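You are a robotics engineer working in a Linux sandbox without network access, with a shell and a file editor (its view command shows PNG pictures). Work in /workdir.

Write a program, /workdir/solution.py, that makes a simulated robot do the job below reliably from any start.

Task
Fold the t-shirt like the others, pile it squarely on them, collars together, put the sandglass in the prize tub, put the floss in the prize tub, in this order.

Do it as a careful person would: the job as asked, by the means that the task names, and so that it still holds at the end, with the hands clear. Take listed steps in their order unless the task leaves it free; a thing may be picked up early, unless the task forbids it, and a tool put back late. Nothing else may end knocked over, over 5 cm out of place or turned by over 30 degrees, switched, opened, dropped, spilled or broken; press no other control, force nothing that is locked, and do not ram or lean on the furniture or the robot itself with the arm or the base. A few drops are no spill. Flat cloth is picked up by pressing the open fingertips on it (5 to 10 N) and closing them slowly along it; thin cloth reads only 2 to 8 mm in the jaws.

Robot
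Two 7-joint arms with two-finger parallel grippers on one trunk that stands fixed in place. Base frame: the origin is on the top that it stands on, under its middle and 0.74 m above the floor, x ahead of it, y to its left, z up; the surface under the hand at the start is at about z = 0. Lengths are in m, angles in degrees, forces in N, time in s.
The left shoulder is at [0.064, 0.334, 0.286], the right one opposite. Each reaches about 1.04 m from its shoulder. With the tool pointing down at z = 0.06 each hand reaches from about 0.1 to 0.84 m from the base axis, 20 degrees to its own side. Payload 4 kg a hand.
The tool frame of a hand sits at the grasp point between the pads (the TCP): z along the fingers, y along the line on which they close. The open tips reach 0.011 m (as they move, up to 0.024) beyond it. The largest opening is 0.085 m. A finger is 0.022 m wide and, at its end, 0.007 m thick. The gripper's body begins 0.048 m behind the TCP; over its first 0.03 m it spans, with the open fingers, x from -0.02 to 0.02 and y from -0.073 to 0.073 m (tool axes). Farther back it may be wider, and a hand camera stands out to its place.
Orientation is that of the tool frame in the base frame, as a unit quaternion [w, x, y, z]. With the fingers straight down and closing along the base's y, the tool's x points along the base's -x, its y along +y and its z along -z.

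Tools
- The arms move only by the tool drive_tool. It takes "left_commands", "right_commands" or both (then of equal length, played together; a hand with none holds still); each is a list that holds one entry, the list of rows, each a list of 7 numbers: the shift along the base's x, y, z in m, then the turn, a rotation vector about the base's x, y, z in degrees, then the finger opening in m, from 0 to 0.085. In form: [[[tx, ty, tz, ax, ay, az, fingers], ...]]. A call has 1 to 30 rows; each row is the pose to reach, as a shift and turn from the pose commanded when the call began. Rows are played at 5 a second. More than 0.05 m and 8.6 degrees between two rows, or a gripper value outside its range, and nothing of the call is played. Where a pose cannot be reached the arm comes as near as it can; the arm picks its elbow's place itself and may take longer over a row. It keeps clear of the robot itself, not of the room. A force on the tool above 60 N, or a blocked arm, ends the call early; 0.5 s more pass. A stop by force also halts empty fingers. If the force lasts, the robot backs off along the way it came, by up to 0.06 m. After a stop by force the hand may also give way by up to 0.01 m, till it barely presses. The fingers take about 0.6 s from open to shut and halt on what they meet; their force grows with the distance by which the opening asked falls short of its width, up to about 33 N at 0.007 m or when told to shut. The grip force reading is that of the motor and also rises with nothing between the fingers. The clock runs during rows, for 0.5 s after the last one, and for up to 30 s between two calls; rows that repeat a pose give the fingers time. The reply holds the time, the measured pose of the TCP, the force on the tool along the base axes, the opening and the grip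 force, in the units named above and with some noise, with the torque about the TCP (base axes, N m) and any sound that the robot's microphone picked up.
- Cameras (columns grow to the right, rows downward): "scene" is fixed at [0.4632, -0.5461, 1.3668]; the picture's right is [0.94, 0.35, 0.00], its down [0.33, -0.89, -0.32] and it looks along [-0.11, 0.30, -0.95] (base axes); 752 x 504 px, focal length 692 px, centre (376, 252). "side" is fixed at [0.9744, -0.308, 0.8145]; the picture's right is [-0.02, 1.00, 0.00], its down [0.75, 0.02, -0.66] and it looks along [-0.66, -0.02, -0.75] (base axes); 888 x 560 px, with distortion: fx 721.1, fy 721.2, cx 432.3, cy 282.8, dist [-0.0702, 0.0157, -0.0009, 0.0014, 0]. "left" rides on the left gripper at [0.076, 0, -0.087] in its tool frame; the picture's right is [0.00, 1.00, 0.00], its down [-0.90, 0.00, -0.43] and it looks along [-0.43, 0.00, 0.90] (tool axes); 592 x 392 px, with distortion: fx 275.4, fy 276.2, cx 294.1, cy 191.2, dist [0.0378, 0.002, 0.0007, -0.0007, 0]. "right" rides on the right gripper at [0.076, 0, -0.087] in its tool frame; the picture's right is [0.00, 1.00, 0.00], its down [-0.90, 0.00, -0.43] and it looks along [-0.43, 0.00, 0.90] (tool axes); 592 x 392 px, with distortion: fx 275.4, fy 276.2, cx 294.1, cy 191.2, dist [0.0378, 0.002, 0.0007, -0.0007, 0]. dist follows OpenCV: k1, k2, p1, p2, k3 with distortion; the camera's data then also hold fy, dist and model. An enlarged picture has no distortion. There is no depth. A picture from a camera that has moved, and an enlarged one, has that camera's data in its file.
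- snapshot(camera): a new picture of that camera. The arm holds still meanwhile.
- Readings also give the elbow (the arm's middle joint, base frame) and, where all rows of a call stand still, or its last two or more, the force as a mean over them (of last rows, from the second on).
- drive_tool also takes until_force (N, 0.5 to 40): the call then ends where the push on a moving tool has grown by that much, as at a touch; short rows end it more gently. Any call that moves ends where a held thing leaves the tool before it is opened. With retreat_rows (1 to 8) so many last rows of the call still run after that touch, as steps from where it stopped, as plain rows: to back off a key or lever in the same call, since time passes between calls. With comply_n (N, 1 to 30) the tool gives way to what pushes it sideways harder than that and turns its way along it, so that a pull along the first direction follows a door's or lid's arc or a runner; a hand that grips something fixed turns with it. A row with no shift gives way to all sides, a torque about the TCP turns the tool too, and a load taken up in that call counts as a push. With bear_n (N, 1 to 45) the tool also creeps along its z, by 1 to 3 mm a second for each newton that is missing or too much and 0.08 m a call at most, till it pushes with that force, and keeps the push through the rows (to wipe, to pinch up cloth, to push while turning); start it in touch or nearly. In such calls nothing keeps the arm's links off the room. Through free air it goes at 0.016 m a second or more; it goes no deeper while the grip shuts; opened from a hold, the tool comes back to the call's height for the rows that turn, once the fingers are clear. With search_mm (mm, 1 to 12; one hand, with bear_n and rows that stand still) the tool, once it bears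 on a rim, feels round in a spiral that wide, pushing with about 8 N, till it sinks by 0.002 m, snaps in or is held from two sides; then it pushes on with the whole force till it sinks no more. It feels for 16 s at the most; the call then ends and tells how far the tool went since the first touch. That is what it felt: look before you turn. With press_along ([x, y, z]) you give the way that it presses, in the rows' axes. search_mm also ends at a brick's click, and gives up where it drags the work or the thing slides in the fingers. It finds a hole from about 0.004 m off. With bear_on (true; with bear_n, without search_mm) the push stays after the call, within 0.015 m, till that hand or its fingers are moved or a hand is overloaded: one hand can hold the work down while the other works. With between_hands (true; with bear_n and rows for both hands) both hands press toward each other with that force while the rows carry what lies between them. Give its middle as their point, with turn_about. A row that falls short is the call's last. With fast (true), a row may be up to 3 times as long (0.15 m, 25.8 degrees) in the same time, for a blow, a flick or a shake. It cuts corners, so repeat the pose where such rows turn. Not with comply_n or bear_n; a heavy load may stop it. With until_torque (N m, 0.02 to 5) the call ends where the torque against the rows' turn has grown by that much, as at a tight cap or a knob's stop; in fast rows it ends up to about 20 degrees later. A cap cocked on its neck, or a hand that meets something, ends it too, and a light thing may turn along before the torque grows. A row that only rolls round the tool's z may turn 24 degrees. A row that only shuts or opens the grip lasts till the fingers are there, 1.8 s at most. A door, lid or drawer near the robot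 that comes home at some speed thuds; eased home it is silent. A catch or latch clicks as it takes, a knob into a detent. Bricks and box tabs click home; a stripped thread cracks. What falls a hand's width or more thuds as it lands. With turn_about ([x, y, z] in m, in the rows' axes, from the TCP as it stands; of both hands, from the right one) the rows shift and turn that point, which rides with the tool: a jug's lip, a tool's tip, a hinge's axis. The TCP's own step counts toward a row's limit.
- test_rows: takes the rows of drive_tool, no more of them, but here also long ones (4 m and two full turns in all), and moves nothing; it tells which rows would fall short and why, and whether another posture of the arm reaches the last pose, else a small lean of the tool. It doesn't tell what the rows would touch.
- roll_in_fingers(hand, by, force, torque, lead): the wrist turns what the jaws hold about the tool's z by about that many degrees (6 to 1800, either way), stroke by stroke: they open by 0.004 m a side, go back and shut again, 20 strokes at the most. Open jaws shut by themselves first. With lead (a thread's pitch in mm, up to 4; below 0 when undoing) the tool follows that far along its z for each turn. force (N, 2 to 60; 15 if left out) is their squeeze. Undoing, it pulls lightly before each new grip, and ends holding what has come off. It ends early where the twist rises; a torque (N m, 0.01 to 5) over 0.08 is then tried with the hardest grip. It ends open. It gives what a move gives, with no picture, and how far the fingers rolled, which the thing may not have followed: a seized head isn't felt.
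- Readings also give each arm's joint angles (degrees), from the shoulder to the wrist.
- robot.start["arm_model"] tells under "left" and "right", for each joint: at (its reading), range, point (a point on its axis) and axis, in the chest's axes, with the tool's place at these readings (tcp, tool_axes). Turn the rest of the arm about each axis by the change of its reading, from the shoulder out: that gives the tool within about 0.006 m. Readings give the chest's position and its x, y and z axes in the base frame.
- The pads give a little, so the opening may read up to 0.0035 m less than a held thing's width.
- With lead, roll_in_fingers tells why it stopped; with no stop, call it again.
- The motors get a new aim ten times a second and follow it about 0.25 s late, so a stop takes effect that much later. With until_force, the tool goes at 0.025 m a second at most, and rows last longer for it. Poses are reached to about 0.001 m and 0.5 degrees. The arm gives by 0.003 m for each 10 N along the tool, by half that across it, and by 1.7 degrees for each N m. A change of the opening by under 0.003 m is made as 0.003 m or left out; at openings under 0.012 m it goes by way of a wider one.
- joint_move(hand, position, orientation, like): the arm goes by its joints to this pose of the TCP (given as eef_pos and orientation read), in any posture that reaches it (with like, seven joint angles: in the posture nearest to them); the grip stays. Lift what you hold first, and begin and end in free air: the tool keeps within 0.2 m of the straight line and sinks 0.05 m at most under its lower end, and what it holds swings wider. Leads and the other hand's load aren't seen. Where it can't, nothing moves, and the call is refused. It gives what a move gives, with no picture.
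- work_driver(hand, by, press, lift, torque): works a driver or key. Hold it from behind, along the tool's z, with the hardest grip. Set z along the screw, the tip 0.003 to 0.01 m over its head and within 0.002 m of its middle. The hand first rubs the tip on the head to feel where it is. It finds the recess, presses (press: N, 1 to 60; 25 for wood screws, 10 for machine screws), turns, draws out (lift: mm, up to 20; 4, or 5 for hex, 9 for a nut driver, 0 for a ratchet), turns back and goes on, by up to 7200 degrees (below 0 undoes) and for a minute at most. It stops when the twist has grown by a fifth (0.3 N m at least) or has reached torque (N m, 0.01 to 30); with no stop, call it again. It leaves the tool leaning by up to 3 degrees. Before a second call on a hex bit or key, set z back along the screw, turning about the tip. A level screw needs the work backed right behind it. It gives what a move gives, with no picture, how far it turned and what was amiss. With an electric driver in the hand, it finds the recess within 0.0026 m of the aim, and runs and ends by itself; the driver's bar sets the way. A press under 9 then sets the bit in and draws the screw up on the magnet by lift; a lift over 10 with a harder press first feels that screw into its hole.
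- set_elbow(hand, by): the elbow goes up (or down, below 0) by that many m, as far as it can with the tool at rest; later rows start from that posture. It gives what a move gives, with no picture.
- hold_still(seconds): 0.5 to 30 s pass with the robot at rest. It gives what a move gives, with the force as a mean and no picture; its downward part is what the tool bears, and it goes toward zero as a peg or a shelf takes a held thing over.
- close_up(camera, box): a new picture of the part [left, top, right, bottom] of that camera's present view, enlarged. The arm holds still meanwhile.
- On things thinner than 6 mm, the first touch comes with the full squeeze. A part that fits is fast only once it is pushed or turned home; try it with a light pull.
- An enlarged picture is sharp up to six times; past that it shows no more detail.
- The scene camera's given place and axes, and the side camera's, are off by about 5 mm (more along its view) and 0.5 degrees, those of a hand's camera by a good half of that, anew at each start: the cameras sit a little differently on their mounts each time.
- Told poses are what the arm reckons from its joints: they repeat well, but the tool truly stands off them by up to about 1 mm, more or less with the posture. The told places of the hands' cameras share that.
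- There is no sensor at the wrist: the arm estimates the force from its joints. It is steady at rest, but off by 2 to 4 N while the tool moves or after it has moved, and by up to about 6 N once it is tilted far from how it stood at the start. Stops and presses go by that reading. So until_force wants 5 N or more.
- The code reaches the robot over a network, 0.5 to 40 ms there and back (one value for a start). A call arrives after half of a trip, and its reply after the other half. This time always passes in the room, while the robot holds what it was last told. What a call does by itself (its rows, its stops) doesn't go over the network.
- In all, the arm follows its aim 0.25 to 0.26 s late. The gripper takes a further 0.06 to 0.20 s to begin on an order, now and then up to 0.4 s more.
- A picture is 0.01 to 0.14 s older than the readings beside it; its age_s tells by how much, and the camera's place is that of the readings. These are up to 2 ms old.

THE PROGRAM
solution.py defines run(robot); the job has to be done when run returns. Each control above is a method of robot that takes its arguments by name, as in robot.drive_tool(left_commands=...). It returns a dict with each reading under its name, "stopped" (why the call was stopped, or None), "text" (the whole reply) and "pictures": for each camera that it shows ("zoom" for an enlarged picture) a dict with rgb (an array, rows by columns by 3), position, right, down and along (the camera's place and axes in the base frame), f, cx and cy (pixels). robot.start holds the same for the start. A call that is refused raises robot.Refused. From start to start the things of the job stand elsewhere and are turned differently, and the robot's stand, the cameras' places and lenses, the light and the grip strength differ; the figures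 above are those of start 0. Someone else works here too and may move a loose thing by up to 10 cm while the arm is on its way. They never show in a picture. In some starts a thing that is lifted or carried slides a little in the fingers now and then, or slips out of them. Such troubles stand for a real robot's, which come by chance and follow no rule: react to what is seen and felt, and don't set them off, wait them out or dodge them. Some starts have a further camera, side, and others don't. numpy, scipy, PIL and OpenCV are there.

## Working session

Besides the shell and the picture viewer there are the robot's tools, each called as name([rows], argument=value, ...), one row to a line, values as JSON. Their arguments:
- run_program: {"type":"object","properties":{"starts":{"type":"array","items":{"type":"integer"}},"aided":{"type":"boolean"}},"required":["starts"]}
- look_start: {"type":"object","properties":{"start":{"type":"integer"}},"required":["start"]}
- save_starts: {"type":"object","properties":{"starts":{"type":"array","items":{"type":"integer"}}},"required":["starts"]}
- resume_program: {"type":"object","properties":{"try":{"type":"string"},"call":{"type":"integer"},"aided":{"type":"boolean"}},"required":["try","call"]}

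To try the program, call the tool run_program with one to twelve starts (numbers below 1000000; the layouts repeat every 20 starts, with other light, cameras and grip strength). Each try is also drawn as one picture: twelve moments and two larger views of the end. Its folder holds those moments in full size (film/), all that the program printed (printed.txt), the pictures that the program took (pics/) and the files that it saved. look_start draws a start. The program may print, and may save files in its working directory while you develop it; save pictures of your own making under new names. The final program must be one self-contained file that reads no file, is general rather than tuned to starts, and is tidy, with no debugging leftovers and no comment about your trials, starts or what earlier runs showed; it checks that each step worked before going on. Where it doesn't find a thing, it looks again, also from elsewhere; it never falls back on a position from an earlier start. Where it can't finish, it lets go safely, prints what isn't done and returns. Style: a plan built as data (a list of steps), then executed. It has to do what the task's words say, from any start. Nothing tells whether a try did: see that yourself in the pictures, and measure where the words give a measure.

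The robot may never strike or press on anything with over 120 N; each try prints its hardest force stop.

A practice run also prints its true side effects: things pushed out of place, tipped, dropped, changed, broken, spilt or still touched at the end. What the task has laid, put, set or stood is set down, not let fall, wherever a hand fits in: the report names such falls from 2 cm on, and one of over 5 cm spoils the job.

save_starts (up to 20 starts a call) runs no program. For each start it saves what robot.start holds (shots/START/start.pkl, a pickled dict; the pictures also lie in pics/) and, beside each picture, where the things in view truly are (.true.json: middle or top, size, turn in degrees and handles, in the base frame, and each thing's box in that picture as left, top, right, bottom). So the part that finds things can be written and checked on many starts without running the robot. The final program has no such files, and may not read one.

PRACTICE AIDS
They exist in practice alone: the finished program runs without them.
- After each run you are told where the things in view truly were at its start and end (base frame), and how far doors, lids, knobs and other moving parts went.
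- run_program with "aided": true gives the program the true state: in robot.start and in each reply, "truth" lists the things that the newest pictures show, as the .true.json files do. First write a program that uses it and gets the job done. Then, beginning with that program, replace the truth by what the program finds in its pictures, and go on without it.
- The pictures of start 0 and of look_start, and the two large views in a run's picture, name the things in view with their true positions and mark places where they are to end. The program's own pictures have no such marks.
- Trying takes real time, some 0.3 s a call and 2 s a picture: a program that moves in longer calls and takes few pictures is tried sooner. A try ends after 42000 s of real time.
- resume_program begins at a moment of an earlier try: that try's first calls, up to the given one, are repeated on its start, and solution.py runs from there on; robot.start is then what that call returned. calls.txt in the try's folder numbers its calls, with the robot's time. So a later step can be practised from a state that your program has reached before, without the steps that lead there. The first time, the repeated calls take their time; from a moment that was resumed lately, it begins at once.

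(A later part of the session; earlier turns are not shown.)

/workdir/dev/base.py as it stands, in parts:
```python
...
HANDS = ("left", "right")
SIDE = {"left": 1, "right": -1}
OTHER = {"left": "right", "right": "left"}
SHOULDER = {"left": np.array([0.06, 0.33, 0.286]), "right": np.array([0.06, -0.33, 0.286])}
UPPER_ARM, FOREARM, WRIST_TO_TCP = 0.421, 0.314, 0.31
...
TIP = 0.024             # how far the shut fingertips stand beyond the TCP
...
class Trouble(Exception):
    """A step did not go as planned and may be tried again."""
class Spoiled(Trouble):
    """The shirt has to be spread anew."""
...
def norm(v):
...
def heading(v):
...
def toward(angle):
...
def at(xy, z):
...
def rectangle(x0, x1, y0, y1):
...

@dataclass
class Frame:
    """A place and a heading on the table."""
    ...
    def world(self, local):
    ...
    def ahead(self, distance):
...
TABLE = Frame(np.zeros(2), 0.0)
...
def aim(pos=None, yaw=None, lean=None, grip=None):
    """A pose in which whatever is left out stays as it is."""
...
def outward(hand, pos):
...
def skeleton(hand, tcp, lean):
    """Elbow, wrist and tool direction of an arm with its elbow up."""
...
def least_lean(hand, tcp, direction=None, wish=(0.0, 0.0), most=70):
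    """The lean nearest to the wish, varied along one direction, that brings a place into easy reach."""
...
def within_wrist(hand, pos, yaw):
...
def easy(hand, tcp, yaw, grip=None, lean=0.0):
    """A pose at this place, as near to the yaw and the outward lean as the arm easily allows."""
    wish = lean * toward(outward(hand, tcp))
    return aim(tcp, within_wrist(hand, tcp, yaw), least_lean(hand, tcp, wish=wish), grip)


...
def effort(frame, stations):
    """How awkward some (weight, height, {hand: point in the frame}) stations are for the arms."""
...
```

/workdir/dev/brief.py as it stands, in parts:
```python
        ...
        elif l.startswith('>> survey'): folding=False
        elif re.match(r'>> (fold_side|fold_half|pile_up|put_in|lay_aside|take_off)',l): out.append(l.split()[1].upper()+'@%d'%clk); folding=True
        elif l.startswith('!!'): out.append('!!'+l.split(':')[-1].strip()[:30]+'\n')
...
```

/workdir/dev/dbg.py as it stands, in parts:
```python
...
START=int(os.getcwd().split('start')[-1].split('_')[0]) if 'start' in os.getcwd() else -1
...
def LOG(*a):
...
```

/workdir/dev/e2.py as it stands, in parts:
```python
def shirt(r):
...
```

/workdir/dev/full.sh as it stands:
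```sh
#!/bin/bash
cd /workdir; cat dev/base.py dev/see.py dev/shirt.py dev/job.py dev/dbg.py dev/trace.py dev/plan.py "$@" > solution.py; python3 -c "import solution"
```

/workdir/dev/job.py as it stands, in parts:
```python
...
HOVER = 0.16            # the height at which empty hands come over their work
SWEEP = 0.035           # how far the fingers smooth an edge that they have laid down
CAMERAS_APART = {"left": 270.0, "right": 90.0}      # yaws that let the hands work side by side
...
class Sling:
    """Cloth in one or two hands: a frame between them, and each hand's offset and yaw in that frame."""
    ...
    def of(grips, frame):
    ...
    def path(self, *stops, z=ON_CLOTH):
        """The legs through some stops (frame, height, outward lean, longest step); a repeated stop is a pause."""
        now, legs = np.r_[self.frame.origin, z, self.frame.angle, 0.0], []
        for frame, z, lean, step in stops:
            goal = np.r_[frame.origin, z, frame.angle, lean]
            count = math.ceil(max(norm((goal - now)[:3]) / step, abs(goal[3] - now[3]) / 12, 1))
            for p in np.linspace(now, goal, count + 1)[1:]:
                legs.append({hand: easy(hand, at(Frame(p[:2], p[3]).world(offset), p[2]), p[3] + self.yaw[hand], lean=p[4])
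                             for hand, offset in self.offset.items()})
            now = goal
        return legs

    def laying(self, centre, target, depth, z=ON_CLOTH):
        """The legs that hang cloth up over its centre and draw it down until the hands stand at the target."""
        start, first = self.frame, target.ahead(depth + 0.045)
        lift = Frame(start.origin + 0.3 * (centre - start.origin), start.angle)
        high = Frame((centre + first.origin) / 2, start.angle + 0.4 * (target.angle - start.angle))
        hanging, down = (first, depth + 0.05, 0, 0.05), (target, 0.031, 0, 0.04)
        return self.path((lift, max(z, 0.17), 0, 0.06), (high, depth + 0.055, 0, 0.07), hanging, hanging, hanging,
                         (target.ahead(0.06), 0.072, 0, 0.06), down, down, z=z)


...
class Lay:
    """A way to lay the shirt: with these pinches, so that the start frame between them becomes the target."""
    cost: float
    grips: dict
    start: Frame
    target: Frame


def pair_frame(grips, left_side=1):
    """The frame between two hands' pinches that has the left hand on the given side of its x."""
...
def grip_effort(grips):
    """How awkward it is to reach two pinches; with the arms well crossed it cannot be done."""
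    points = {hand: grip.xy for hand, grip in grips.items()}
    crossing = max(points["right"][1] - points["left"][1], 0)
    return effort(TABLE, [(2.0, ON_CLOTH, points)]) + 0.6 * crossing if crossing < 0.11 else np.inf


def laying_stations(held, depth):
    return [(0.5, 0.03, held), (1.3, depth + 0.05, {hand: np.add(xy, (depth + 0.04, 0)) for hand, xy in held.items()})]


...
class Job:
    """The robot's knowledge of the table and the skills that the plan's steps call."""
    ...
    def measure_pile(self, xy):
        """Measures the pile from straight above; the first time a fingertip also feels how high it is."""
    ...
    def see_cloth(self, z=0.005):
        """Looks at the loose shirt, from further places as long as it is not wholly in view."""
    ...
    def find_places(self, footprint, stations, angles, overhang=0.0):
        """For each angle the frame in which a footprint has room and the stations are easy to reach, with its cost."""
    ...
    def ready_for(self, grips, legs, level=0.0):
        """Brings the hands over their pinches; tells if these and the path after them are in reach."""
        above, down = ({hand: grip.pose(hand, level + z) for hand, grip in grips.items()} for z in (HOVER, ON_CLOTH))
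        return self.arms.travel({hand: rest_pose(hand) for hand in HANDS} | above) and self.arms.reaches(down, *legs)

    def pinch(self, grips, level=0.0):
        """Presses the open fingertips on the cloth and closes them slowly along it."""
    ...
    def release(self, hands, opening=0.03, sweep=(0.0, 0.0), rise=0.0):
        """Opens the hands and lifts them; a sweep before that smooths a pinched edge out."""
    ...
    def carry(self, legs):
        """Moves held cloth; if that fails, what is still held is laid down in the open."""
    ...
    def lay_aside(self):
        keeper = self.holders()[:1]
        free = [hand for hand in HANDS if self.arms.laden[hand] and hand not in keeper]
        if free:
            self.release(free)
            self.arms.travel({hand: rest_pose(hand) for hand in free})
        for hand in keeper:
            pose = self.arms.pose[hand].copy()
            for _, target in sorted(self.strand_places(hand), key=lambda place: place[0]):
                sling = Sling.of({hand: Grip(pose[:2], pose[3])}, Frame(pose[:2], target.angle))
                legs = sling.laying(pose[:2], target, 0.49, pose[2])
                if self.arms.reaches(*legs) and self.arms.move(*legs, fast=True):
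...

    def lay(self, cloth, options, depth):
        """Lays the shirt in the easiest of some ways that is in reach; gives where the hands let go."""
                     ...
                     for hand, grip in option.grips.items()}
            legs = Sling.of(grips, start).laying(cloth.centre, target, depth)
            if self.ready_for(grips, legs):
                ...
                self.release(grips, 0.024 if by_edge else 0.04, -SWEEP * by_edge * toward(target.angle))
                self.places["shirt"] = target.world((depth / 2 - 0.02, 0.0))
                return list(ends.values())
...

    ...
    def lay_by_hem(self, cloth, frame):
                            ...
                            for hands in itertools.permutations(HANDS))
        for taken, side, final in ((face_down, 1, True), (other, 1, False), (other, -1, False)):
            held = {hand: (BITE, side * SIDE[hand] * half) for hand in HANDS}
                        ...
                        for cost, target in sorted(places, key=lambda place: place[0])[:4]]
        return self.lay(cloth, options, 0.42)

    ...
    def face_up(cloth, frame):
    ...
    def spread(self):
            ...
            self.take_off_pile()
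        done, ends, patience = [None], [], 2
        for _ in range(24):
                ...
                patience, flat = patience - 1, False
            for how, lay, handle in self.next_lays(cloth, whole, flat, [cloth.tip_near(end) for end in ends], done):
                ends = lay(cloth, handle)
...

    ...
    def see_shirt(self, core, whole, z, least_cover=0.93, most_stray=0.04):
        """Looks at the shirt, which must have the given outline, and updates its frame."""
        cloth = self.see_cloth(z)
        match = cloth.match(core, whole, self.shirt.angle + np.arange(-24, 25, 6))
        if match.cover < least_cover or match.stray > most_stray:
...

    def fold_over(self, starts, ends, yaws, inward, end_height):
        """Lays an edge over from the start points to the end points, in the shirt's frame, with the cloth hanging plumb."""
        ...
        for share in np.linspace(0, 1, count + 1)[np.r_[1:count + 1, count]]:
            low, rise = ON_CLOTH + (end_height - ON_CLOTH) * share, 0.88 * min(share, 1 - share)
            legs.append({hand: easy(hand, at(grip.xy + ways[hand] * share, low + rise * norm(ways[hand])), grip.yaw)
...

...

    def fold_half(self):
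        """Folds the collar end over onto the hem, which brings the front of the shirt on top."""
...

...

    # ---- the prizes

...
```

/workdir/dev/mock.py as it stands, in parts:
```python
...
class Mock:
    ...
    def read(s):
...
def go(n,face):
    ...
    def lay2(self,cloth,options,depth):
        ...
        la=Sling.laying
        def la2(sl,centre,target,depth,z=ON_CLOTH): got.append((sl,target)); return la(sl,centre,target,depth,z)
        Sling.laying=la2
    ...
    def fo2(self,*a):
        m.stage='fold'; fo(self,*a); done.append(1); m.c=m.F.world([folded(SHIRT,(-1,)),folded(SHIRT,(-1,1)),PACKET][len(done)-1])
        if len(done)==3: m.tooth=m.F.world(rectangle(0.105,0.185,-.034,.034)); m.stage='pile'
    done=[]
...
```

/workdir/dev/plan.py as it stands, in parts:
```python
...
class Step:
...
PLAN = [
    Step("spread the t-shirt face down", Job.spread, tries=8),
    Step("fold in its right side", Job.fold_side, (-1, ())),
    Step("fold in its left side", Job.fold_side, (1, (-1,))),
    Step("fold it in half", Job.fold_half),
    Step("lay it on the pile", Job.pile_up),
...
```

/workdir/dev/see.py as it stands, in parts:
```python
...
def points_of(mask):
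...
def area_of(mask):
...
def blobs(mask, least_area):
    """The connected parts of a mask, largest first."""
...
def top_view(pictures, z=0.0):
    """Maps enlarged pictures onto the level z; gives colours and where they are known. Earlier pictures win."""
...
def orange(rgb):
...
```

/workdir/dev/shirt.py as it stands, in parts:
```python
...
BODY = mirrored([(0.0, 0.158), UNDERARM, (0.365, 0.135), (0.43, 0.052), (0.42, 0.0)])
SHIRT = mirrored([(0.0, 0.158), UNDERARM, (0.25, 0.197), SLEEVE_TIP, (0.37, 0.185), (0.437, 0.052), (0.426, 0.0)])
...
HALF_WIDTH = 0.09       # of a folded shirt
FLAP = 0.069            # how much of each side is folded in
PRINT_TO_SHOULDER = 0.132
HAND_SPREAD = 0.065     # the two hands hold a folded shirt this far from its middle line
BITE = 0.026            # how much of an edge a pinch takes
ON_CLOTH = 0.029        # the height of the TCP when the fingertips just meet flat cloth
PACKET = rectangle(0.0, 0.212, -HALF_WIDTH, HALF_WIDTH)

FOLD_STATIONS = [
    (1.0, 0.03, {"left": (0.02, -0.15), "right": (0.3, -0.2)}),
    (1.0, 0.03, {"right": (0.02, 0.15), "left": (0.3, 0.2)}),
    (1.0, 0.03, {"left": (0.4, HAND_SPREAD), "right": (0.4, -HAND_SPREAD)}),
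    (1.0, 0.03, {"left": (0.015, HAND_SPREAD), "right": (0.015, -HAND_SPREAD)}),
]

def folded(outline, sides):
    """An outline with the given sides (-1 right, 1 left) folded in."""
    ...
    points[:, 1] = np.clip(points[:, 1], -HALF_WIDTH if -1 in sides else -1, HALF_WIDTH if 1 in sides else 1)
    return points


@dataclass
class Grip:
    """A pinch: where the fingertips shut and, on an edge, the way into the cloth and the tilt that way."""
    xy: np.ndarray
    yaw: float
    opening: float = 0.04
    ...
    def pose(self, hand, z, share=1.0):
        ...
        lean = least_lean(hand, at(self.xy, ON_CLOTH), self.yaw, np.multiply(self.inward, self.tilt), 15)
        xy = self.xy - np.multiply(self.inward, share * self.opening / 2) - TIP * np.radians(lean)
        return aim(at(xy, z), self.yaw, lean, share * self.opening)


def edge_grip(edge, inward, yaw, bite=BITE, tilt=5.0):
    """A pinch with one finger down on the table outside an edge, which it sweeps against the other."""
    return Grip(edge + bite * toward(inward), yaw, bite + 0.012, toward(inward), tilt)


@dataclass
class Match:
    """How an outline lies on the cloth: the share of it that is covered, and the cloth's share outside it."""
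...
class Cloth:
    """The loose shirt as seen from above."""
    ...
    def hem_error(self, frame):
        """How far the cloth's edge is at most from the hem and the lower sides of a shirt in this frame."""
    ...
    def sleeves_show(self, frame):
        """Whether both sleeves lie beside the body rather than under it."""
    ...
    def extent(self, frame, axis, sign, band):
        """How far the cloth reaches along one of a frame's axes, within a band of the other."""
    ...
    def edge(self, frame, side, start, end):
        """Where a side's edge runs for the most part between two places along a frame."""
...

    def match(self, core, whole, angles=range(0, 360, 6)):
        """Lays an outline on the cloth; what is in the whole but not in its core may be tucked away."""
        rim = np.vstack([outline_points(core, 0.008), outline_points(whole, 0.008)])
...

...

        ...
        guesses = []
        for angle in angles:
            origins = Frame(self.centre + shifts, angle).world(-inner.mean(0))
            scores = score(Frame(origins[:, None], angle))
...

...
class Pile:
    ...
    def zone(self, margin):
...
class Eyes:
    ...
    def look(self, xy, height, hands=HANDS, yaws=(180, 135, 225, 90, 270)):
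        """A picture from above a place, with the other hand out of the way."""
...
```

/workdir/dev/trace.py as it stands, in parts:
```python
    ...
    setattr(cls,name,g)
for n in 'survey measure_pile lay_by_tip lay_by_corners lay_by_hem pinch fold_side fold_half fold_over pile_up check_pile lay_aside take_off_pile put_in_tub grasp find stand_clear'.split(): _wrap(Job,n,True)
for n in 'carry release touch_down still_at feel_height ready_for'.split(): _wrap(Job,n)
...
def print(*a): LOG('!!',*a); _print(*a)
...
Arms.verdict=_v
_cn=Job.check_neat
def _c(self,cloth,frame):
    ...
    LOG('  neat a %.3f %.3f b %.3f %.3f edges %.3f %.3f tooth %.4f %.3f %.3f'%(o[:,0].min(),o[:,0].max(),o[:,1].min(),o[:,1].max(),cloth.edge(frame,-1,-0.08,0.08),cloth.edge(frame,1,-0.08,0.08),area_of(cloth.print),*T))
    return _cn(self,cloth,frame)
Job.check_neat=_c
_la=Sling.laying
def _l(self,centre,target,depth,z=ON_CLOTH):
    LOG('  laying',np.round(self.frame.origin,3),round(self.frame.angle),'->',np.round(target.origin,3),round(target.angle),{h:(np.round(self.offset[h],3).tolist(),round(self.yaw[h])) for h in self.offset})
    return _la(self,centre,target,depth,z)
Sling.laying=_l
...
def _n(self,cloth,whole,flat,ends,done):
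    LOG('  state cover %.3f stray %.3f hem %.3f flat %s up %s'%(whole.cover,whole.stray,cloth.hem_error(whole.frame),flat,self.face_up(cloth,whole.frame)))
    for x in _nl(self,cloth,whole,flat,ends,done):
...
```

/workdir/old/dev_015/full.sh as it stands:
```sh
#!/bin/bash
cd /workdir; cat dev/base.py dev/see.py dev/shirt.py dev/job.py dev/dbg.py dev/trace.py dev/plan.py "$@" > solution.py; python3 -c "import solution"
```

```bash
cd /workdir && mkdir -p old/dev_018 && cp dev/*.py old/dev_018/ && python3 - <<'EOF'
import re
def sub(path, old, new):
    s=open(path).read()
    assert s.count(old)==1, (path, old[:60], s.count(old))
    open(path,'w').write(s.replace(old,new))
def between(path, a, b, new):
    s=open(path).read(); i=s.index(a); j=s.index(b,i)
    open(path,'w').write(s[:i]+new+s[j:])
S,J,P='dev/shirt.py','dev/job.py','dev/plan.py'
sub(S,'''PRINT_TO_SHOULDER = 0.132
HAND_SPREAD = 0.065     # the two hands hold a folded shirt this far from its middle line
''','''HOLDS = {"left": 0.065, "right": -0.065}        # how far from its middle line the hands take a folded shirt
''')
sub(S,'''PACKET = rectangle(0.0, 0.212, -HALF_WIDTH, HALF_WIDTH)
''','''PACKET = rectangle(0.0, 0.215, -HALF_WIDTH, HALF_WIDTH)
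''')
sub(S,'''    (1.0, 0.03, {"left": (0.4, HAND_SPREAD), "right": (0.4, -HAND_SPREAD)}),
    (1.0, 0.03, {"left": (0.015, HAND_SPREAD), "right": (0.015, -HAND_SPREAD)}),
''','''    (1.0, 0.03, {hand: (0.4, b) for hand, b in HOLDS.items()}),
    (1.0, 0.03, {hand: (0.015, b) for hand, b in HOLDS.items()}),
''')
sub(S,'''        return aim(at(xy, z), self.yaw, lean, share * self.opening)
''','''        return aim(at(xy, z), self.yaw, lean, share * self.opening)

    def hover(self, hand, z):
        pose = self.pose(hand, z)
        return aim(pose[:3], self.yaw, least_lean(hand, pose[:3], wish=pose[4:6], most=30), self.opening)

    def too_far(self, hand):
        pose = self.pose(hand, ON_CLOTH)
        return norm(skeleton(hand, pose[:3], pose[4:6])[1] - SHOULDER[hand]) > UPPER_ARM + FOREARM - 0.005
''')
sub(J,'''                legs.append({hand: easy(hand, at(Frame(p[:2], p[3]).world(offset), p[2]), p[3] + self.yaw[hand], lean=p[4])
                             for hand, offset in self.offset.items()})
''','''                legs.append({hand: easy(hand, at(Frame(p[:2], p[3]).world(offset), p[2]), p[3] + self.yaw[hand], lean=p[4])
                             for hand, offset in self.offset.items()})
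''')
sub('dev/base.py','''    """A pose at this place, as near to the yaw and the outward lean as the arm easily allows."""
    wish = lean * toward(outward(hand, tcp))
    return aim(tcp, within_wrist(hand, tcp, yaw), least_lean(hand, tcp, wish=wish), grip)
''','''    """A pose with the fingertips under this place, as near to the yaw and the outward lean as the arm easily allows."""
    lean = least_lean(hand, tcp, wish=lean * toward(outward(hand, tcp)))
    return aim(tcp - at(TIP * np.sin(np.radians(lean)), 0.0), within_wrist(hand, tcp, yaw), lean, grip)
''')
between(J,'    def laying(self','@dataclass\nclass Lay','''    def laying(self, centre, target, length, spare=0.0, z=ON_CLOTH):
        """The legs that hang cloth of some length up over its centre and draw it down until the hands stand at the
        target; the spare part of its length is let down in a heap first."""
        start, first = self.frame, target.ahead(length - spare + 0.045)
        lift = Frame(start.origin + 0.3 * (centre - start.origin), start.angle)
        high = Frame((centre + first.origin) / 2, start.angle + 0.4 * (target.angle - start.angle))
        hanging, down = (first, length + 0.05, 0, 0.05), (target, 0.031, 0, 0.04)
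        return self.path((lift, max(z, 0.17), 0, 0.06), (high, length + 0.055, 0, 0.07), hanging, hanging,
                         (first, length - spare + 0.05, 0, 0.05), (target.ahead(0.06), 0.072, 0, 0.06), down, down, z=z)


''')
sub(J,'''    start: Frame
    target: Frame
''','''    start: Frame
    target: Frame
    spare: float = 0.0
''')
sub(J,'''    return effort(TABLE, [(2.0, ON_CLOTH, points)]) + 0.6 * crossing if crossing < 0.11 else np.inf
''','''    if crossing > 0.11 or any(grip.too_far(hand) for hand, grip in grips.items()):
        return np.inf
    return effort(TABLE, [(2.0, ON_CLOTH, points)]) + 0.6 * crossing
''')
sub(J,'''def laying_stations(held, depth):
    return [(0.5, 0.03, held), (1.3, depth + 0.05, {hand: np.add(xy, (depth + 0.04, 0)) for hand, xy in held.items()})]
''','''def laying_stations(held, length, spare=0.0):
    hanging = {hand: np.add(xy, (length - spare + 0.04, 0)) for hand, xy in held.items()}
    return [(0.5, 0.03, held), (1.3, length + 0.05, hanging)]
''')
sub(J,'''        above, down = ({hand: grip.pose(hand, level + z) for hand, grip in grips.items()} for z in (HOVER, ON_CLOTH))
''','''        above = {hand: grip.hover(hand, level + HOVER) for hand, grip in grips.items()}
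        down = {hand: grip.pose(hand, level + ON_CLOTH) for hand, grip in grips.items()}
''')
sub(J,'sling.laying(pose[:2], target, 0.49, pose[2])','sling.laying(pose[:2], target, 0.49, z=pose[2])')
sub(J,'def lay(self, cloth, options, depth):','def lay(self, cloth, options, length):')
sub(J,'.laying(cloth.centre, target, depth)','.laying(cloth.centre, target, length, option.spare)')
sub(J,'target.world((depth / 2 - 0.02, 0.0))','target.world(((length - option.spare) / 2 - 0.02, 0.0))')
between(J,'        for taken, side, final in ((face_down','        return self.lay(cloth, options, 0.42)','''        for taken, side, spare in [(face_down, 1, 0.0), *itertools.product([other], (1, -1), (0.0, 0.08))]:
            held = {hand: (BITE, side * SIDE[hand] * half) for hand in HANDS}
            stations, extra = laying_stations(held, 0.42, spare), grip_effort(taken)
            if extra == np.inf:
                continue
            if taken is face_down:
                places = self.find_places(SHIRT, stations + FOLD_STATIONS, range(-40, 41, 5))
            else:
                stations.append((2.5, 0.03, {hand: held[OTHER[hand]] for hand in HANDS}))
                places = self.find_places(np.minimum(SHIRT, (0.44 - spare, 1)), stations,
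                                          np.array([0, 10, 170, 180]) - 90 * side, 0.06)
                extra += 0.15 + spare
            options += [Lay(cost + extra, taken, pair_frame(taken, side), target.ahead(BITE), spare)
                        for cost, target in sorted(places, key=lambda place: place[0])[:4]]
''')
between(J,'        done, ends, patience = [None], [], 2','            for how, lay, handle in self.next_lays','''        done, ends = [None], []
        for _ in range(24):
            cloth = self.see_cloth()
            laid_by_hem = done[-1] == "hem"
            whole = cloth.match(BODY, SHIRT, heading(cloth.centre - np.mean(ends, 0)) if laid_by_hem else None)
            flat = whole.cover > 0.985 and whole.stray < 0.012 and cloth.hem_error(whole.frame) < 0.016
            if (flat and not self.face_up(cloth, whole.frame) and abs(whole.frame.angle) < 50
                    and effort(whole.frame, FOLD_STATIONS) < 0.12):
                self.shirt = whole.frame
                return
''')
sub(S,'def match(self, core, whole, angles=range(0, 360, 6)):','def match(self, core, whole, about=None):')
sub(S,'''"""Lays an outline on the cloth; what is in the whole but not in its core may be tucked away."""''','''"""Lays an outline on the cloth, at any angle or about a given one; all but its core may be tucked away."""''')
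sub(S,'for angle in angles:\n            origins','for angle in range(0, 360, 6) if about is None else about + np.arange(-24, 25, 6):\n            origins')
sub(J,'cloth.match(core, whole, self.shirt.angle + np.arange(-24, 25, 6))','cloth.match(core, whole, self.shirt.angle)')
sub(J,'0.88 * min(share, 1 - share)','arc * min(share, 1 - share)')
sub(J,'def fold_over(self, starts, ends, yaws, inward, end_height):','def fold_over(self, starts, ends, yaws, inward, end_height, arc=0.88):')
between(J,'    def fold_half(self):','    # ---- the prizes','''    def tuck_in(self):
        """Folds in what still sticks out at the sides, such as a sleeve that lay under the shirt."""
        for _ in range(3):
            local = self.see_shirt(STRIP, STRIP, 0.01).contour
            local = self.shirt.local(local)
            a, b = local[np.argmax(np.abs(local[:, 1]))]
            if abs(b) < HALF_WIDTH + 0.016:
                return
            hand, side = ("left", 1) if b > 0 else ("right", -1)
            self.fold_over({hand: (a, b)}, {hand: (a, side * (HALF_WIDTH - 0.01 - 2 * BITE))}, {hand: 180}, -90 * side, 0.04)
        raise Spoiled("something keeps sticking out at the side")

    def fold_half(self):
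        """Folds the hem over onto the shoulders."""
        cloth = self.see_shirt(STRIP, STRIP, 0.01)
        shoulders = cloth.extent(self.shirt, 0, 1, (-HALF_WIDTH, HALF_WIDTH)) - 0.014
        starts = {hand: (cloth.extent(self.shirt, 0, -1, (b - 0.01, b + 0.01)), b) for hand, b in HOLDS.items()}
        self.fold_over(starts, {hand: (shoulders + PAST, b) for hand, b in HOLDS.items()}, CAMERAS_APART, 0, END_HEIGHT, ARC)
        self.places["shirt"] = self.shirt.world((0.32, 0.0))

    def pile_up(self):
        """Lifts the folded shirt by its open end and draws it down onto the pile, fold first and front up."""
        self.measure_pile(self.pile.frame.origin)
        cloth = self.see_shirt(PACKET, PACKET, 0.015, 0.9, 0.06)
        frame, top = self.shirt, self.pile.top
        self.check_square(cloth, frame.ahead(PACKET[:, 0].mean()))
        fold, collar = (cloth.extent(frame, 0, way, (-0.07, 0.07)) for way in (-1, 1))
        edges = {hand: cloth.extent(frame, 0, 1, (b - 0.01, b + 0.01)) for hand, b in HOLDS.items()}
        hem = fold + 0.422 - (collar - fold)
        line = min(hem, *edges.values()) - 0.034
        grips = {hand: edge_grip(frame.world((a, HOLDS[hand])), frame.angle + 180, frame.angle + CAMERAS_APART[hand], a - line)
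                 for hand, a in edges.items()}
        start, end = frame.ahead(line), self.pile.frame.ahead(0.1 - (line - fold))
        over, down = (end.ahead(0.225), top + 0.275, 0, 0.05), (end, top + 0.037, END_LEAN, 0.03)
        legs = Sling.of(grips, start).path(
            (start.ahead(-0.045), 0.13, 0, 0.05), (start.ahead(-0.155), 0.25, 0, 0.05),
            (start.ahead(-0.165), top + 0.275, 0, 0.05), over, over, over,
            (end.ahead(0.215), top + 0.216, 0, 0.03), (end.ahead(0.06), top + 0.086, 0.6 * END_LEAN, 0.03), down, down)
        if not self.ready_for(grips, legs):
            raise Trouble("the way to the pile is out of reach")
        self.pinch(grips)
        self.carry(legs)
        self.release(HANDS, 0.03, -PILE_SWEEP * toward(end.angle), PILE_RISE)
        self.check_pile()

    def check_pile(self):
        """Makes sure that the shirt lies square on the pile with its print smooth and in its place."""
        picture = self.eyes.look(self.pile.frame.origin, 0.52, ["left"])
        rgb, seen = top_view([picture], self.pile.top + 0.012)
        found = blobs(orange(rgb) & seen & self.pile.zone(0.15), 0.015)
        if not found:
            raise Spoiled("the pile is not in view")
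        cloth, frame = Cloth(found[0]), self.pile.frame
        self.check_square(cloth, frame)
        if area_of(cloth.print) < 0.0043 or (np.abs(frame.local(points_of(cloth.print)).mean(0) - (0.038, 0)) > (0.024, 0.02)).any():
            raise Spoiled("the front of the folded shirt is not smooth and straight")

    def check_square(self, cloth, frame):
        """Makes sure that cloth is a folded shirt of the pile's size, square about a frame's origin."""
        outline, size = frame.local(cloth.contour), np.array([self.pile.length, self.pile.width]) + 0.01
        if (np.abs(outline) > size / 2 + 0.021).any():
            raise Spoiled("the folded shirt does not lie square")
        edges = {side: cloth.edge(frame, side, -0.08, 0.08) for side in (1, -1)}
        if edges[1] - edges[-1] > size[1] + 0.02 or any((side * (outline[:, 1] - b)).max() > 0.014 for side, b in edges.items()):
            raise Spoiled("something sticks out of the folded shirt")

''')
sub(J,'SWEEP = 0.035 ','ARC, END_HEIGHT, PAST, END_LEAN, PILE_SWEEP, PILE_RISE = 1.0, 0.044, 0.0, 25, 0.02, 0.1\nSWEEP = 0.035 ')
sub(S,'''    return points


@dataclass
class Grip''','''    return points


STRIP = folded(BODY, (-1, 1))


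@dataclass
class Grip''')
sub(P,'''    Step("fold it in half"''','''    Step("tuck in what sticks out", Job.tuck_in),
    Step("fold it in half"''')
T='dev/trace.py'
sub(T,'fold_side fold_half','fold_side tuck_in fold_half')
sub(T,'_cn=Job.check_neat','_cn=Job.check_square')
sub(T,'''    return _cn(self,cloth,frame)
Job.check_neat=_c''','''    try: return _cn(self,cloth,frame)
    except Spoiled as e:
        if not LENIENT: raise
        print('ignored:',e)
Job.check_square=_c
LENIENT=False''')
sub(T,'def _l(self,centre,target,depth,z=ON_CLOTH):','def _l(self,centre,target,depth,spare=0.0,z=ON_CLOTH):')
sub(T,"round(target.angle),{","round(target.angle),spare,{")
sub(T,'return _la(self,centre,target,depth,z)','return _la(self,centre,target,depth,spare,z)')
sub(T,"flat,self.face_up(cloth,whole.frame)))","flat,self.face_up(cloth,whole.frame)),cloth.sleeves_show(whole.frame))")
M='dev/mock.py'
sub(M,'def la2(sl,centre,target,depth,z=ON_CLOTH): got.append((sl,target)); return la(sl,centre,target,depth,z)','def la2(sl,centre,target,depth,spare=0.0,z=ON_CLOTH): got.append((sl,target)); return la(sl,centre,target,depth,spare,z)')
sub(M,'folded(SHIRT,(-1,1)),PACKET][len(done)-1])','folded(SHIRT,(-1,1)),PACKET+(0.215,0)][len(done)-1])')
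sub(M,"if len(done)==3: m.tooth=m.F.world(rectangle(0.105,0.185,-.034,.034)); m.stage='pile'","if len(done)==3: m.stage='pile'")
sub('dev/brief.py','(fold_side|fold_half','(fold_side|tuck_in|fold_half')
EOF
grep -n "easy(" dev/*.py | grep -v "^dev/e[0-9]"; dev/full.sh && python3 dev/mock.py 20 25 37 39 32 33 && grep laying /tmp/900_start0/log.txt | cut -c1-80
```

```text
dev/base.py:165:def easy(hand, tcp, yaw, grip=None, lean=0.0):
dev/ecommon.py:7:    A.move({h:easy(h,at(p,0.13),y,w) for h,(p,y) in targets.items()},{h:easy(h,at(p,0.06)) for h,(p,y) in targets.items()},
dev/ecommon.py:8:       {h:easy(h,at(p,0.029)) for h,(p,y) in targets.items()},fast=True); P('down',A.last)
dev/job.py:43:                legs.append({hand: easy(hand, at(Frame(p[:2], p[3]).world(offset), p[2]), p[3] + self.yaw[hand], lean=p[4])
dev/job.py:155:        above = easy(hand, at(xy, 0.135), 180.0, 0.0)
dev/job.py:221:        clear = {hand: easy(hand, end + (0.12 - rise) * UP, self.arms.pose[hand][3]) for hand, end in ends.items()}
dev/job.py:331:        self.arms.move({"left": easy("left", at(self.pile.frame.origin, 0.4), 180.0), "step": 0.04}, fast=True)
dev/job.py:401:            legs.append({hand: easy(hand, at(grip.xy + ways[hand] * share, low + rise * norm(ways[hand])), grip.yaw)
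dev/job.py:538:        hover = easy(hand, at(frame.origin, FLOOR + height + 0.06), best_yaw(hand, way, [(frame.origin, 0)]), OPEN)
dev/job.py:586:            self.arms.move({hand: easy(hand, at(xy, high), best_yaw(hand, tub.angle, [(xy, 0)]))})
20 clock 176 cpu 8 lays 5 {'lay4': (0.022, 'left', [0.27, 0.08, 0.31], 5), 'lay1': (0.036, 'right', [0.33, -0.21, 0.28], 4), 'lay2': (0.036, 'right', [0.34, -0.19, 0.31], 5), 'pile': (0.047, 'left', [0.33, 0.38, 0.19], 13), 'lay3': (0.056, 'right', [0.31, -0.18, 0.34], 5)} lean 53 effort 0.0
25 clock 179 cpu 8 lays 5 {'lay4': (0.026, 'left', [0.24, 0.08, 0.31], 4), 'lay3': (0.051, 'right', [0.32, -0.16, 0.42], 7), 'lay1': (0.029, 'left', [0.32, 0.17, 0.28], 4), 'lay2': (0.028, 'left', [0.33, 0.15, 0.31], 5), '': (0.022, 'right', [0.39, -0.2, 0.39], 6)} lean 47 effort 0.0
37 clock 178 cpu 9 lays 5 {'lay4': (0.041, 'left', [0.2, 0.09, 0.31], 5), 'fold': (0.05, 'right', [0.32, -0.15, 0.42], 7), 'lay3': (0.072, 'left', [0.31, 0.23, 0.34], 5), 'lay1': (0.046, 'left', [0.34, 0.22, 0.31], 5), 'lay2': (0.046, 'left', [0.34, 0.22, 0.31], 5), 'pile': (0.028, 'left', [0.43, 0.28, 0.47], 12), '': (0.023, 'left', [0.43, 0.32, 0.49], 12)} lean 70 effort 0.004
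39 clock 194 cpu 11 lays 6 {'lay5': (0.035, 'left', [0.21, 0.08, 0.28], 4), 'fold': (0.024, 'left', [0.37, 0.15, 0.38], 8), 'lay3': (0.062, 'left', [0.31, 0.21, 0.32], 4), 'lay4': (0.062, 'left', [0.31, 0.21, 0.32], 4), 'lay1': (0.054, 'left', [0.32, 0.19, 0.34], 6), 'lay2': (0.054, 'left', [0.32, 0.19, 0.34], 6)} lean 63 effort 0.01
32 clock 180 cpu 9 lays 5 {'lay4': (0.036, 'right', [0.22, -0.1, 0.28], 4), 'lay3': (0.062, 'right', [0.31, -0.21, 0.32], 4), 'pile': (0.051, 'left', [0.3, 0.38, 0.19], 8), '': (0.034, 'right', [0.35, -0.15, 0.46], 9)} lean 31 effort 0.0
33 clock 182 cpu 8 lays 5 {'lay2': (0.028, 'right', [0.33, -0.12, 0.41], 7), 'lay4': (0.057, 'right', [0.25, -0.12, 0.32], 4), 'pile': (0.052, 'left', [0.3, 0.42, 0.19], 10), 'lay3': (0.047, 'right', [0.29, -0.18, 0.28], 3), '': (0.022, 'right', [0.39, -0.2, 0.39], 6)} lean 55 effort 0.0
  laying [ 0.534 -0.062] 179 -> [ 0.59 -0.18] 140 0.0 {'right': ([0.0, 0.0], 0)}
  laying [ 0.413 -0.036] 51 -> [ 0.305 -0.06 ] 0 0.0 {'right': ([-0.0, -0.225], 
  laying [ 0.448 -0.111] -36 -> [ 0.305 -0.06 ] 0 0.0 {'left': ([-0.0, 0.224], 9
  laying [ 0.571 -0.06 ] 180 -> [ 0.42  -0.244] 100 0.0 {'right': ([0.0, 0.14], 
  laying [ 0.42  -0.244] 100 -> [0.241 0.   ] 0 0.0 {'left': ([-0.0, 0.14], 90),
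  laying [ 0.482 -0.034] 179 -> [ 0.545 -0.18 ] 130 0.0 {'right': ([0.0, 0.0], 0
  laying [ 0.395 -0.007] 41 -> [0.29  0.015] 0 0.0 {'right': ([0.0, -0.225], 269
  laying [ 0.433 -0.036] -36 -> [0.29  0.015] 0 0.0 {'left': ([0.0, 0.224], 90),
  laying [0.556 0.015] 180 -> [0.42  0.214] 260 0.0 {'right': ([-0.0, 0.14], -90
  laying [0.42  0.214] 80 -> [0.211 0.   ] 0 0.0 {'left': ([0.0, 0.14], 90), 'ri
  laying [0.582 0.067] -180 -> [0.62  0.285] -140 0.0 {'left': ([0.0, 0.0], 360)
  laying [0.447 0.136] -49 -> [0.305 0.09 ] 0 0.0 {'left': ([0.0, 0.225], 269), 
  laying [0.448 0.039] -36 -> [0.305 0.09 ] 0 0.0 {'left': ([-0.0, 0.224], 270),
  laying [0.571 0.09 ] 180 -> [0.42  0.289] 260 0.0 {'right': ([-0.0, 0.14], -90
  laying [0.42  0.289] -100 -> [0.181 0.005] 10 0.0 {'left': ([0.0, 0.14], 270),
  laying [0.581 0.018] -179 -> [0.305 0.39 ] -90 0.0 {'left': ([0.0, 0.0], 360)}
  laying [0.309 0.162] 1 -> [0.245 0.105] -20 0.0 {'left': ([-0.0, 0.224], 269),
  laying [0.361 0.008] -56 -> [0.245 0.105] -20 0.0 {'left': ([0.0, 0.225], 272)
  laying [0.495 0.014] 160 -> [0.42  0.259] 260 0.0 {'right': ([-0.0, 0.14], 90)
  laying [0.42  0.259] 80 -> [0.42  0.259] 260 0.0 {'right': ([0.0, 0.14], 90), 
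  laying [0.42  0.259] -100 -> [ 0.21  -0.023] 15 0.0 {'left': ([-0.0, 0.14], 27
  laying [ 0.479 -0.079] 180 -> [ 0.47 -0.33] 100 0.0 {'right': ([0.0, 0.0], 0)}
  laying [ 0.426 -0.106] 11 -> [ 0.29  -0.135] 40 0.0 {'right': ([-0.0, -0.225],
  laying [ 0.433 -0.083] 4 -> [ 0.29 -0.15] 40 0.0 {'left': ([-0.0, 0.225], 89),
  laying [0.494 0.021] 220 -> [ 0.42  -0.259] 100 0.0 {'right': ([-0.0, 0.139], 
  laying [ 0.42  -0.259] 100 -> [ 0.211 -0.005] -10 0.0 {'left': ([-0.0, 0.14], 
  laying [ 0.482 -0.034] 179 -> [ 0.635 -0.195] 150 0.0 {'right': ([0.0, 0.0], 0
  laying [ 0.436 -0.084] 61 -> [ 0.32 -0.09] 40 0.0 {'right': ([0.0, -0.224], 89
  laying [ 0.463 -0.038] 4 -> [ 0.32 -0.09] 40 0.0 {'left': ([0.0, 0.225], 90), 
  laying [0.524 0.081] 220 -> [ 0.405 -0.199] 100 0.0 {'right': ([0.0, 0.139], 9
  laying [ 0.405 -0.199] -80 -> [ 0.241 -0.015] 0 0.0 {'left': ([-0.0, 0.14], 90
```

```bash
cd /workdir && python3 - <<'EOF'
def sub(path, old, new):
    s=open(path).read()
    assert s.count(old)==1, (path, old[:60], s.count(old))
    open(path,'w').write(s.replace(old,new))
J='dev/job.py'
sub('dev/base.py','''    """A pose with the fingertips under this place, as near to the yaw and the outward lean as the arm easily allows."""
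    lean = least_lean(hand, tcp, wish=lean * toward(outward(hand, tcp)))
    return aim(tcp - at(TIP * np.sin(np.radians(lean)), 0.0), within_wrist(hand, tcp, yaw), lean, grip)
''','''    """A pose at this place, as near to the yaw and the outward lean as the arm easily allows."""
    wish = lean * toward(outward(hand, tcp))
    return aim(tcp, within_wrist(hand, tcp, yaw), least_lean(hand, tcp, wish=wish), grip)


def on_tips(pose):
    """The pose shifted so that the fingertips come under the place where the TCP was."""
    return pose - np.r_[TIP * np.sin(np.radians(pose[4:6])), np.zeros(5)]
''')
sub(J,'''                legs.append({hand: easy(hand, at(Frame(p[:2], p[3]).world(offset), p[2]), p[3] + self.yaw[hand], lean=p[4])
                             for hand, offset in self.offset.items()})
''','''                places = {hand: at(Frame(p[:2], p[3]).world(offset), p[2]) for hand, offset in self.offset.items()}
                legs.append({hand: on_tips(easy(hand, place, p[3] + self.yaw[hand], lean=p[4])) for hand, place in places.items()})
''')
sub(J,'''            legs.append({hand: easy(hand, at(grip.xy + ways[hand] * share, low + rise * norm(ways[hand])), grip.yaw)
''','''            legs.append({hand: on_tips(easy(hand, at(grip.xy + ways[hand] * share, low + rise * norm(ways[hand])), grip.yaw))
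''')
sub('dev/shirt.py','''        xy = self.xy - np.multiply(self.inward, share * self.opening / 2) - TIP * np.radians(lean)
        return aim(at(xy, z), self.yaw, lean, share * self.opening)
''','''        xy = self.xy - np.multiply(self.inward, share * self.opening / 2)
        return on_tips(aim(at(xy, z), self.yaw, lean, share * self.opening))
''')
sub(J,'stations.append((2.5, 0.03, {hand: held[OTHER[hand]] for hand in HANDS}))','stations += [(2.0, 0.03, held), (2.0, 0.03, {hand: held[OTHER[hand]] for hand in HANDS})]')
EOF
dev/full.sh && python3 dev/mock.py 20 25 37 39 32 33 | cut -c1-60 && grep laying /tmp/900_start0/log.txt | grep -E "\] (100|90|80|-80|-90|260|270) " | cut -c1-80
```

```text
20 clock 176 cpu 8 lays 5 {'lay3': (0.039, 'left', [0.33, 0.
25 clock 179 cpu 9 lays 5 {'lay4': (0.043, 'right', [0.26, -
37 clock 177 cpu 9 lays 5 {'lay4': (0.043, 'left', [0.2, 0.1
39 clock 174 cpu 9 lays 5 {'lay4': (0.044, 'right', [0.26, -
32 clock 178 cpu 9 lays 5 {'lay3': (0.032, 'left', [0.33, 0.
33 clock 183 cpu 9 lays 5 {'lay2': (0.028, 'right', [0.33, -
  laying [ 0.571 -0.06 ] 180 -> [0.405 0.154] 260 0.0 {'right': ([0.0, 0.14], -9
  laying [0.556 0.015] 180 -> [ 0.405 -0.169] 100 0.0 {'right': ([-0.0, 0.14], 9
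  laying [ 0.405 -0.169] -80 -> [0.211 0.   ] 0 0.0 {'left': ([0.0, 0.14], 90), 
  laying [0.571 0.09 ] 180 -> [ 0.405 -0.124] 100 0.0 {'right': ([-0.0, 0.14], 9
  laying [ 0.405 -0.124] 100 -> [0.181 0.005] 10 0.0 {'left': ([-0.0, 0.14], 90)
  laying [0.581 0.018] -179 -> [0.305 0.39 ] -90 0.0 {'left': ([0.0, 0.0], 360)}
  laying [0.495 0.014] 160 -> [ 0.405 -0.139] 100 0.0 {'right': ([-0.0, 0.14], 9
  laying [ 0.405 -0.139] -80 -> [ 0.21  -0.023] 15 0.0 {'left': ([0.0, 0.14], 90
  laying [ 0.479 -0.079] 180 -> [ 0.47 -0.33] 100 0.0 {'right': ([0.0, 0.0], 0)}
  laying [0.494 0.021] 220 -> [0.405 0.124] 260 0.0 {'right': ([-0.0, 0.139], -9
  laying [0.524 0.081] 220 -> [ 0.42  -0.184] 100 0.0 {'right': ([0.0, 0.139], 9
  laying [ 0.42  -0.184] -80 -> [ 0.241 -0.015] 0 0.0 {'left': ([-0.0, 0.14], 90
```

```bash
cd /workdir && sed -i 's/extra += 0.15 + spare$/extra += 0.15 + spare \/ 2/' dev/job.py && cat > dev/exp.py <<'EOF'

LENIENT=True
CAP=330
_order=[100,101,102,103,104,105,106,107,110,113,117,119]
if START in _order:
    _k=_order.index(START)
    ARC=(0.9,1.0,1.1)[_k%3]; END_HEIGHT=(0.04,0.048)[_k//3%2]
    if _k%2: PILE_SWEEP,PILE_RISE,END_LEAN=0.035,0.015,10
    LOG('config',ARC,END_HEIGHT,PAST,END_LEAN,PILE_SWEEP,PILE_RISE)
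    PLAN[:]=PLAN[:-2]
    for _s in PLAN[1:]: _s.tries=1
EOF
dev/full.sh dev/exp.py && python3 dev/mock.py 37 | cut -c1-60
```

```text
37 clock 178 cpu 9 lays 5 {'lay4': (0.041, 'left', [0.22, 0.
```

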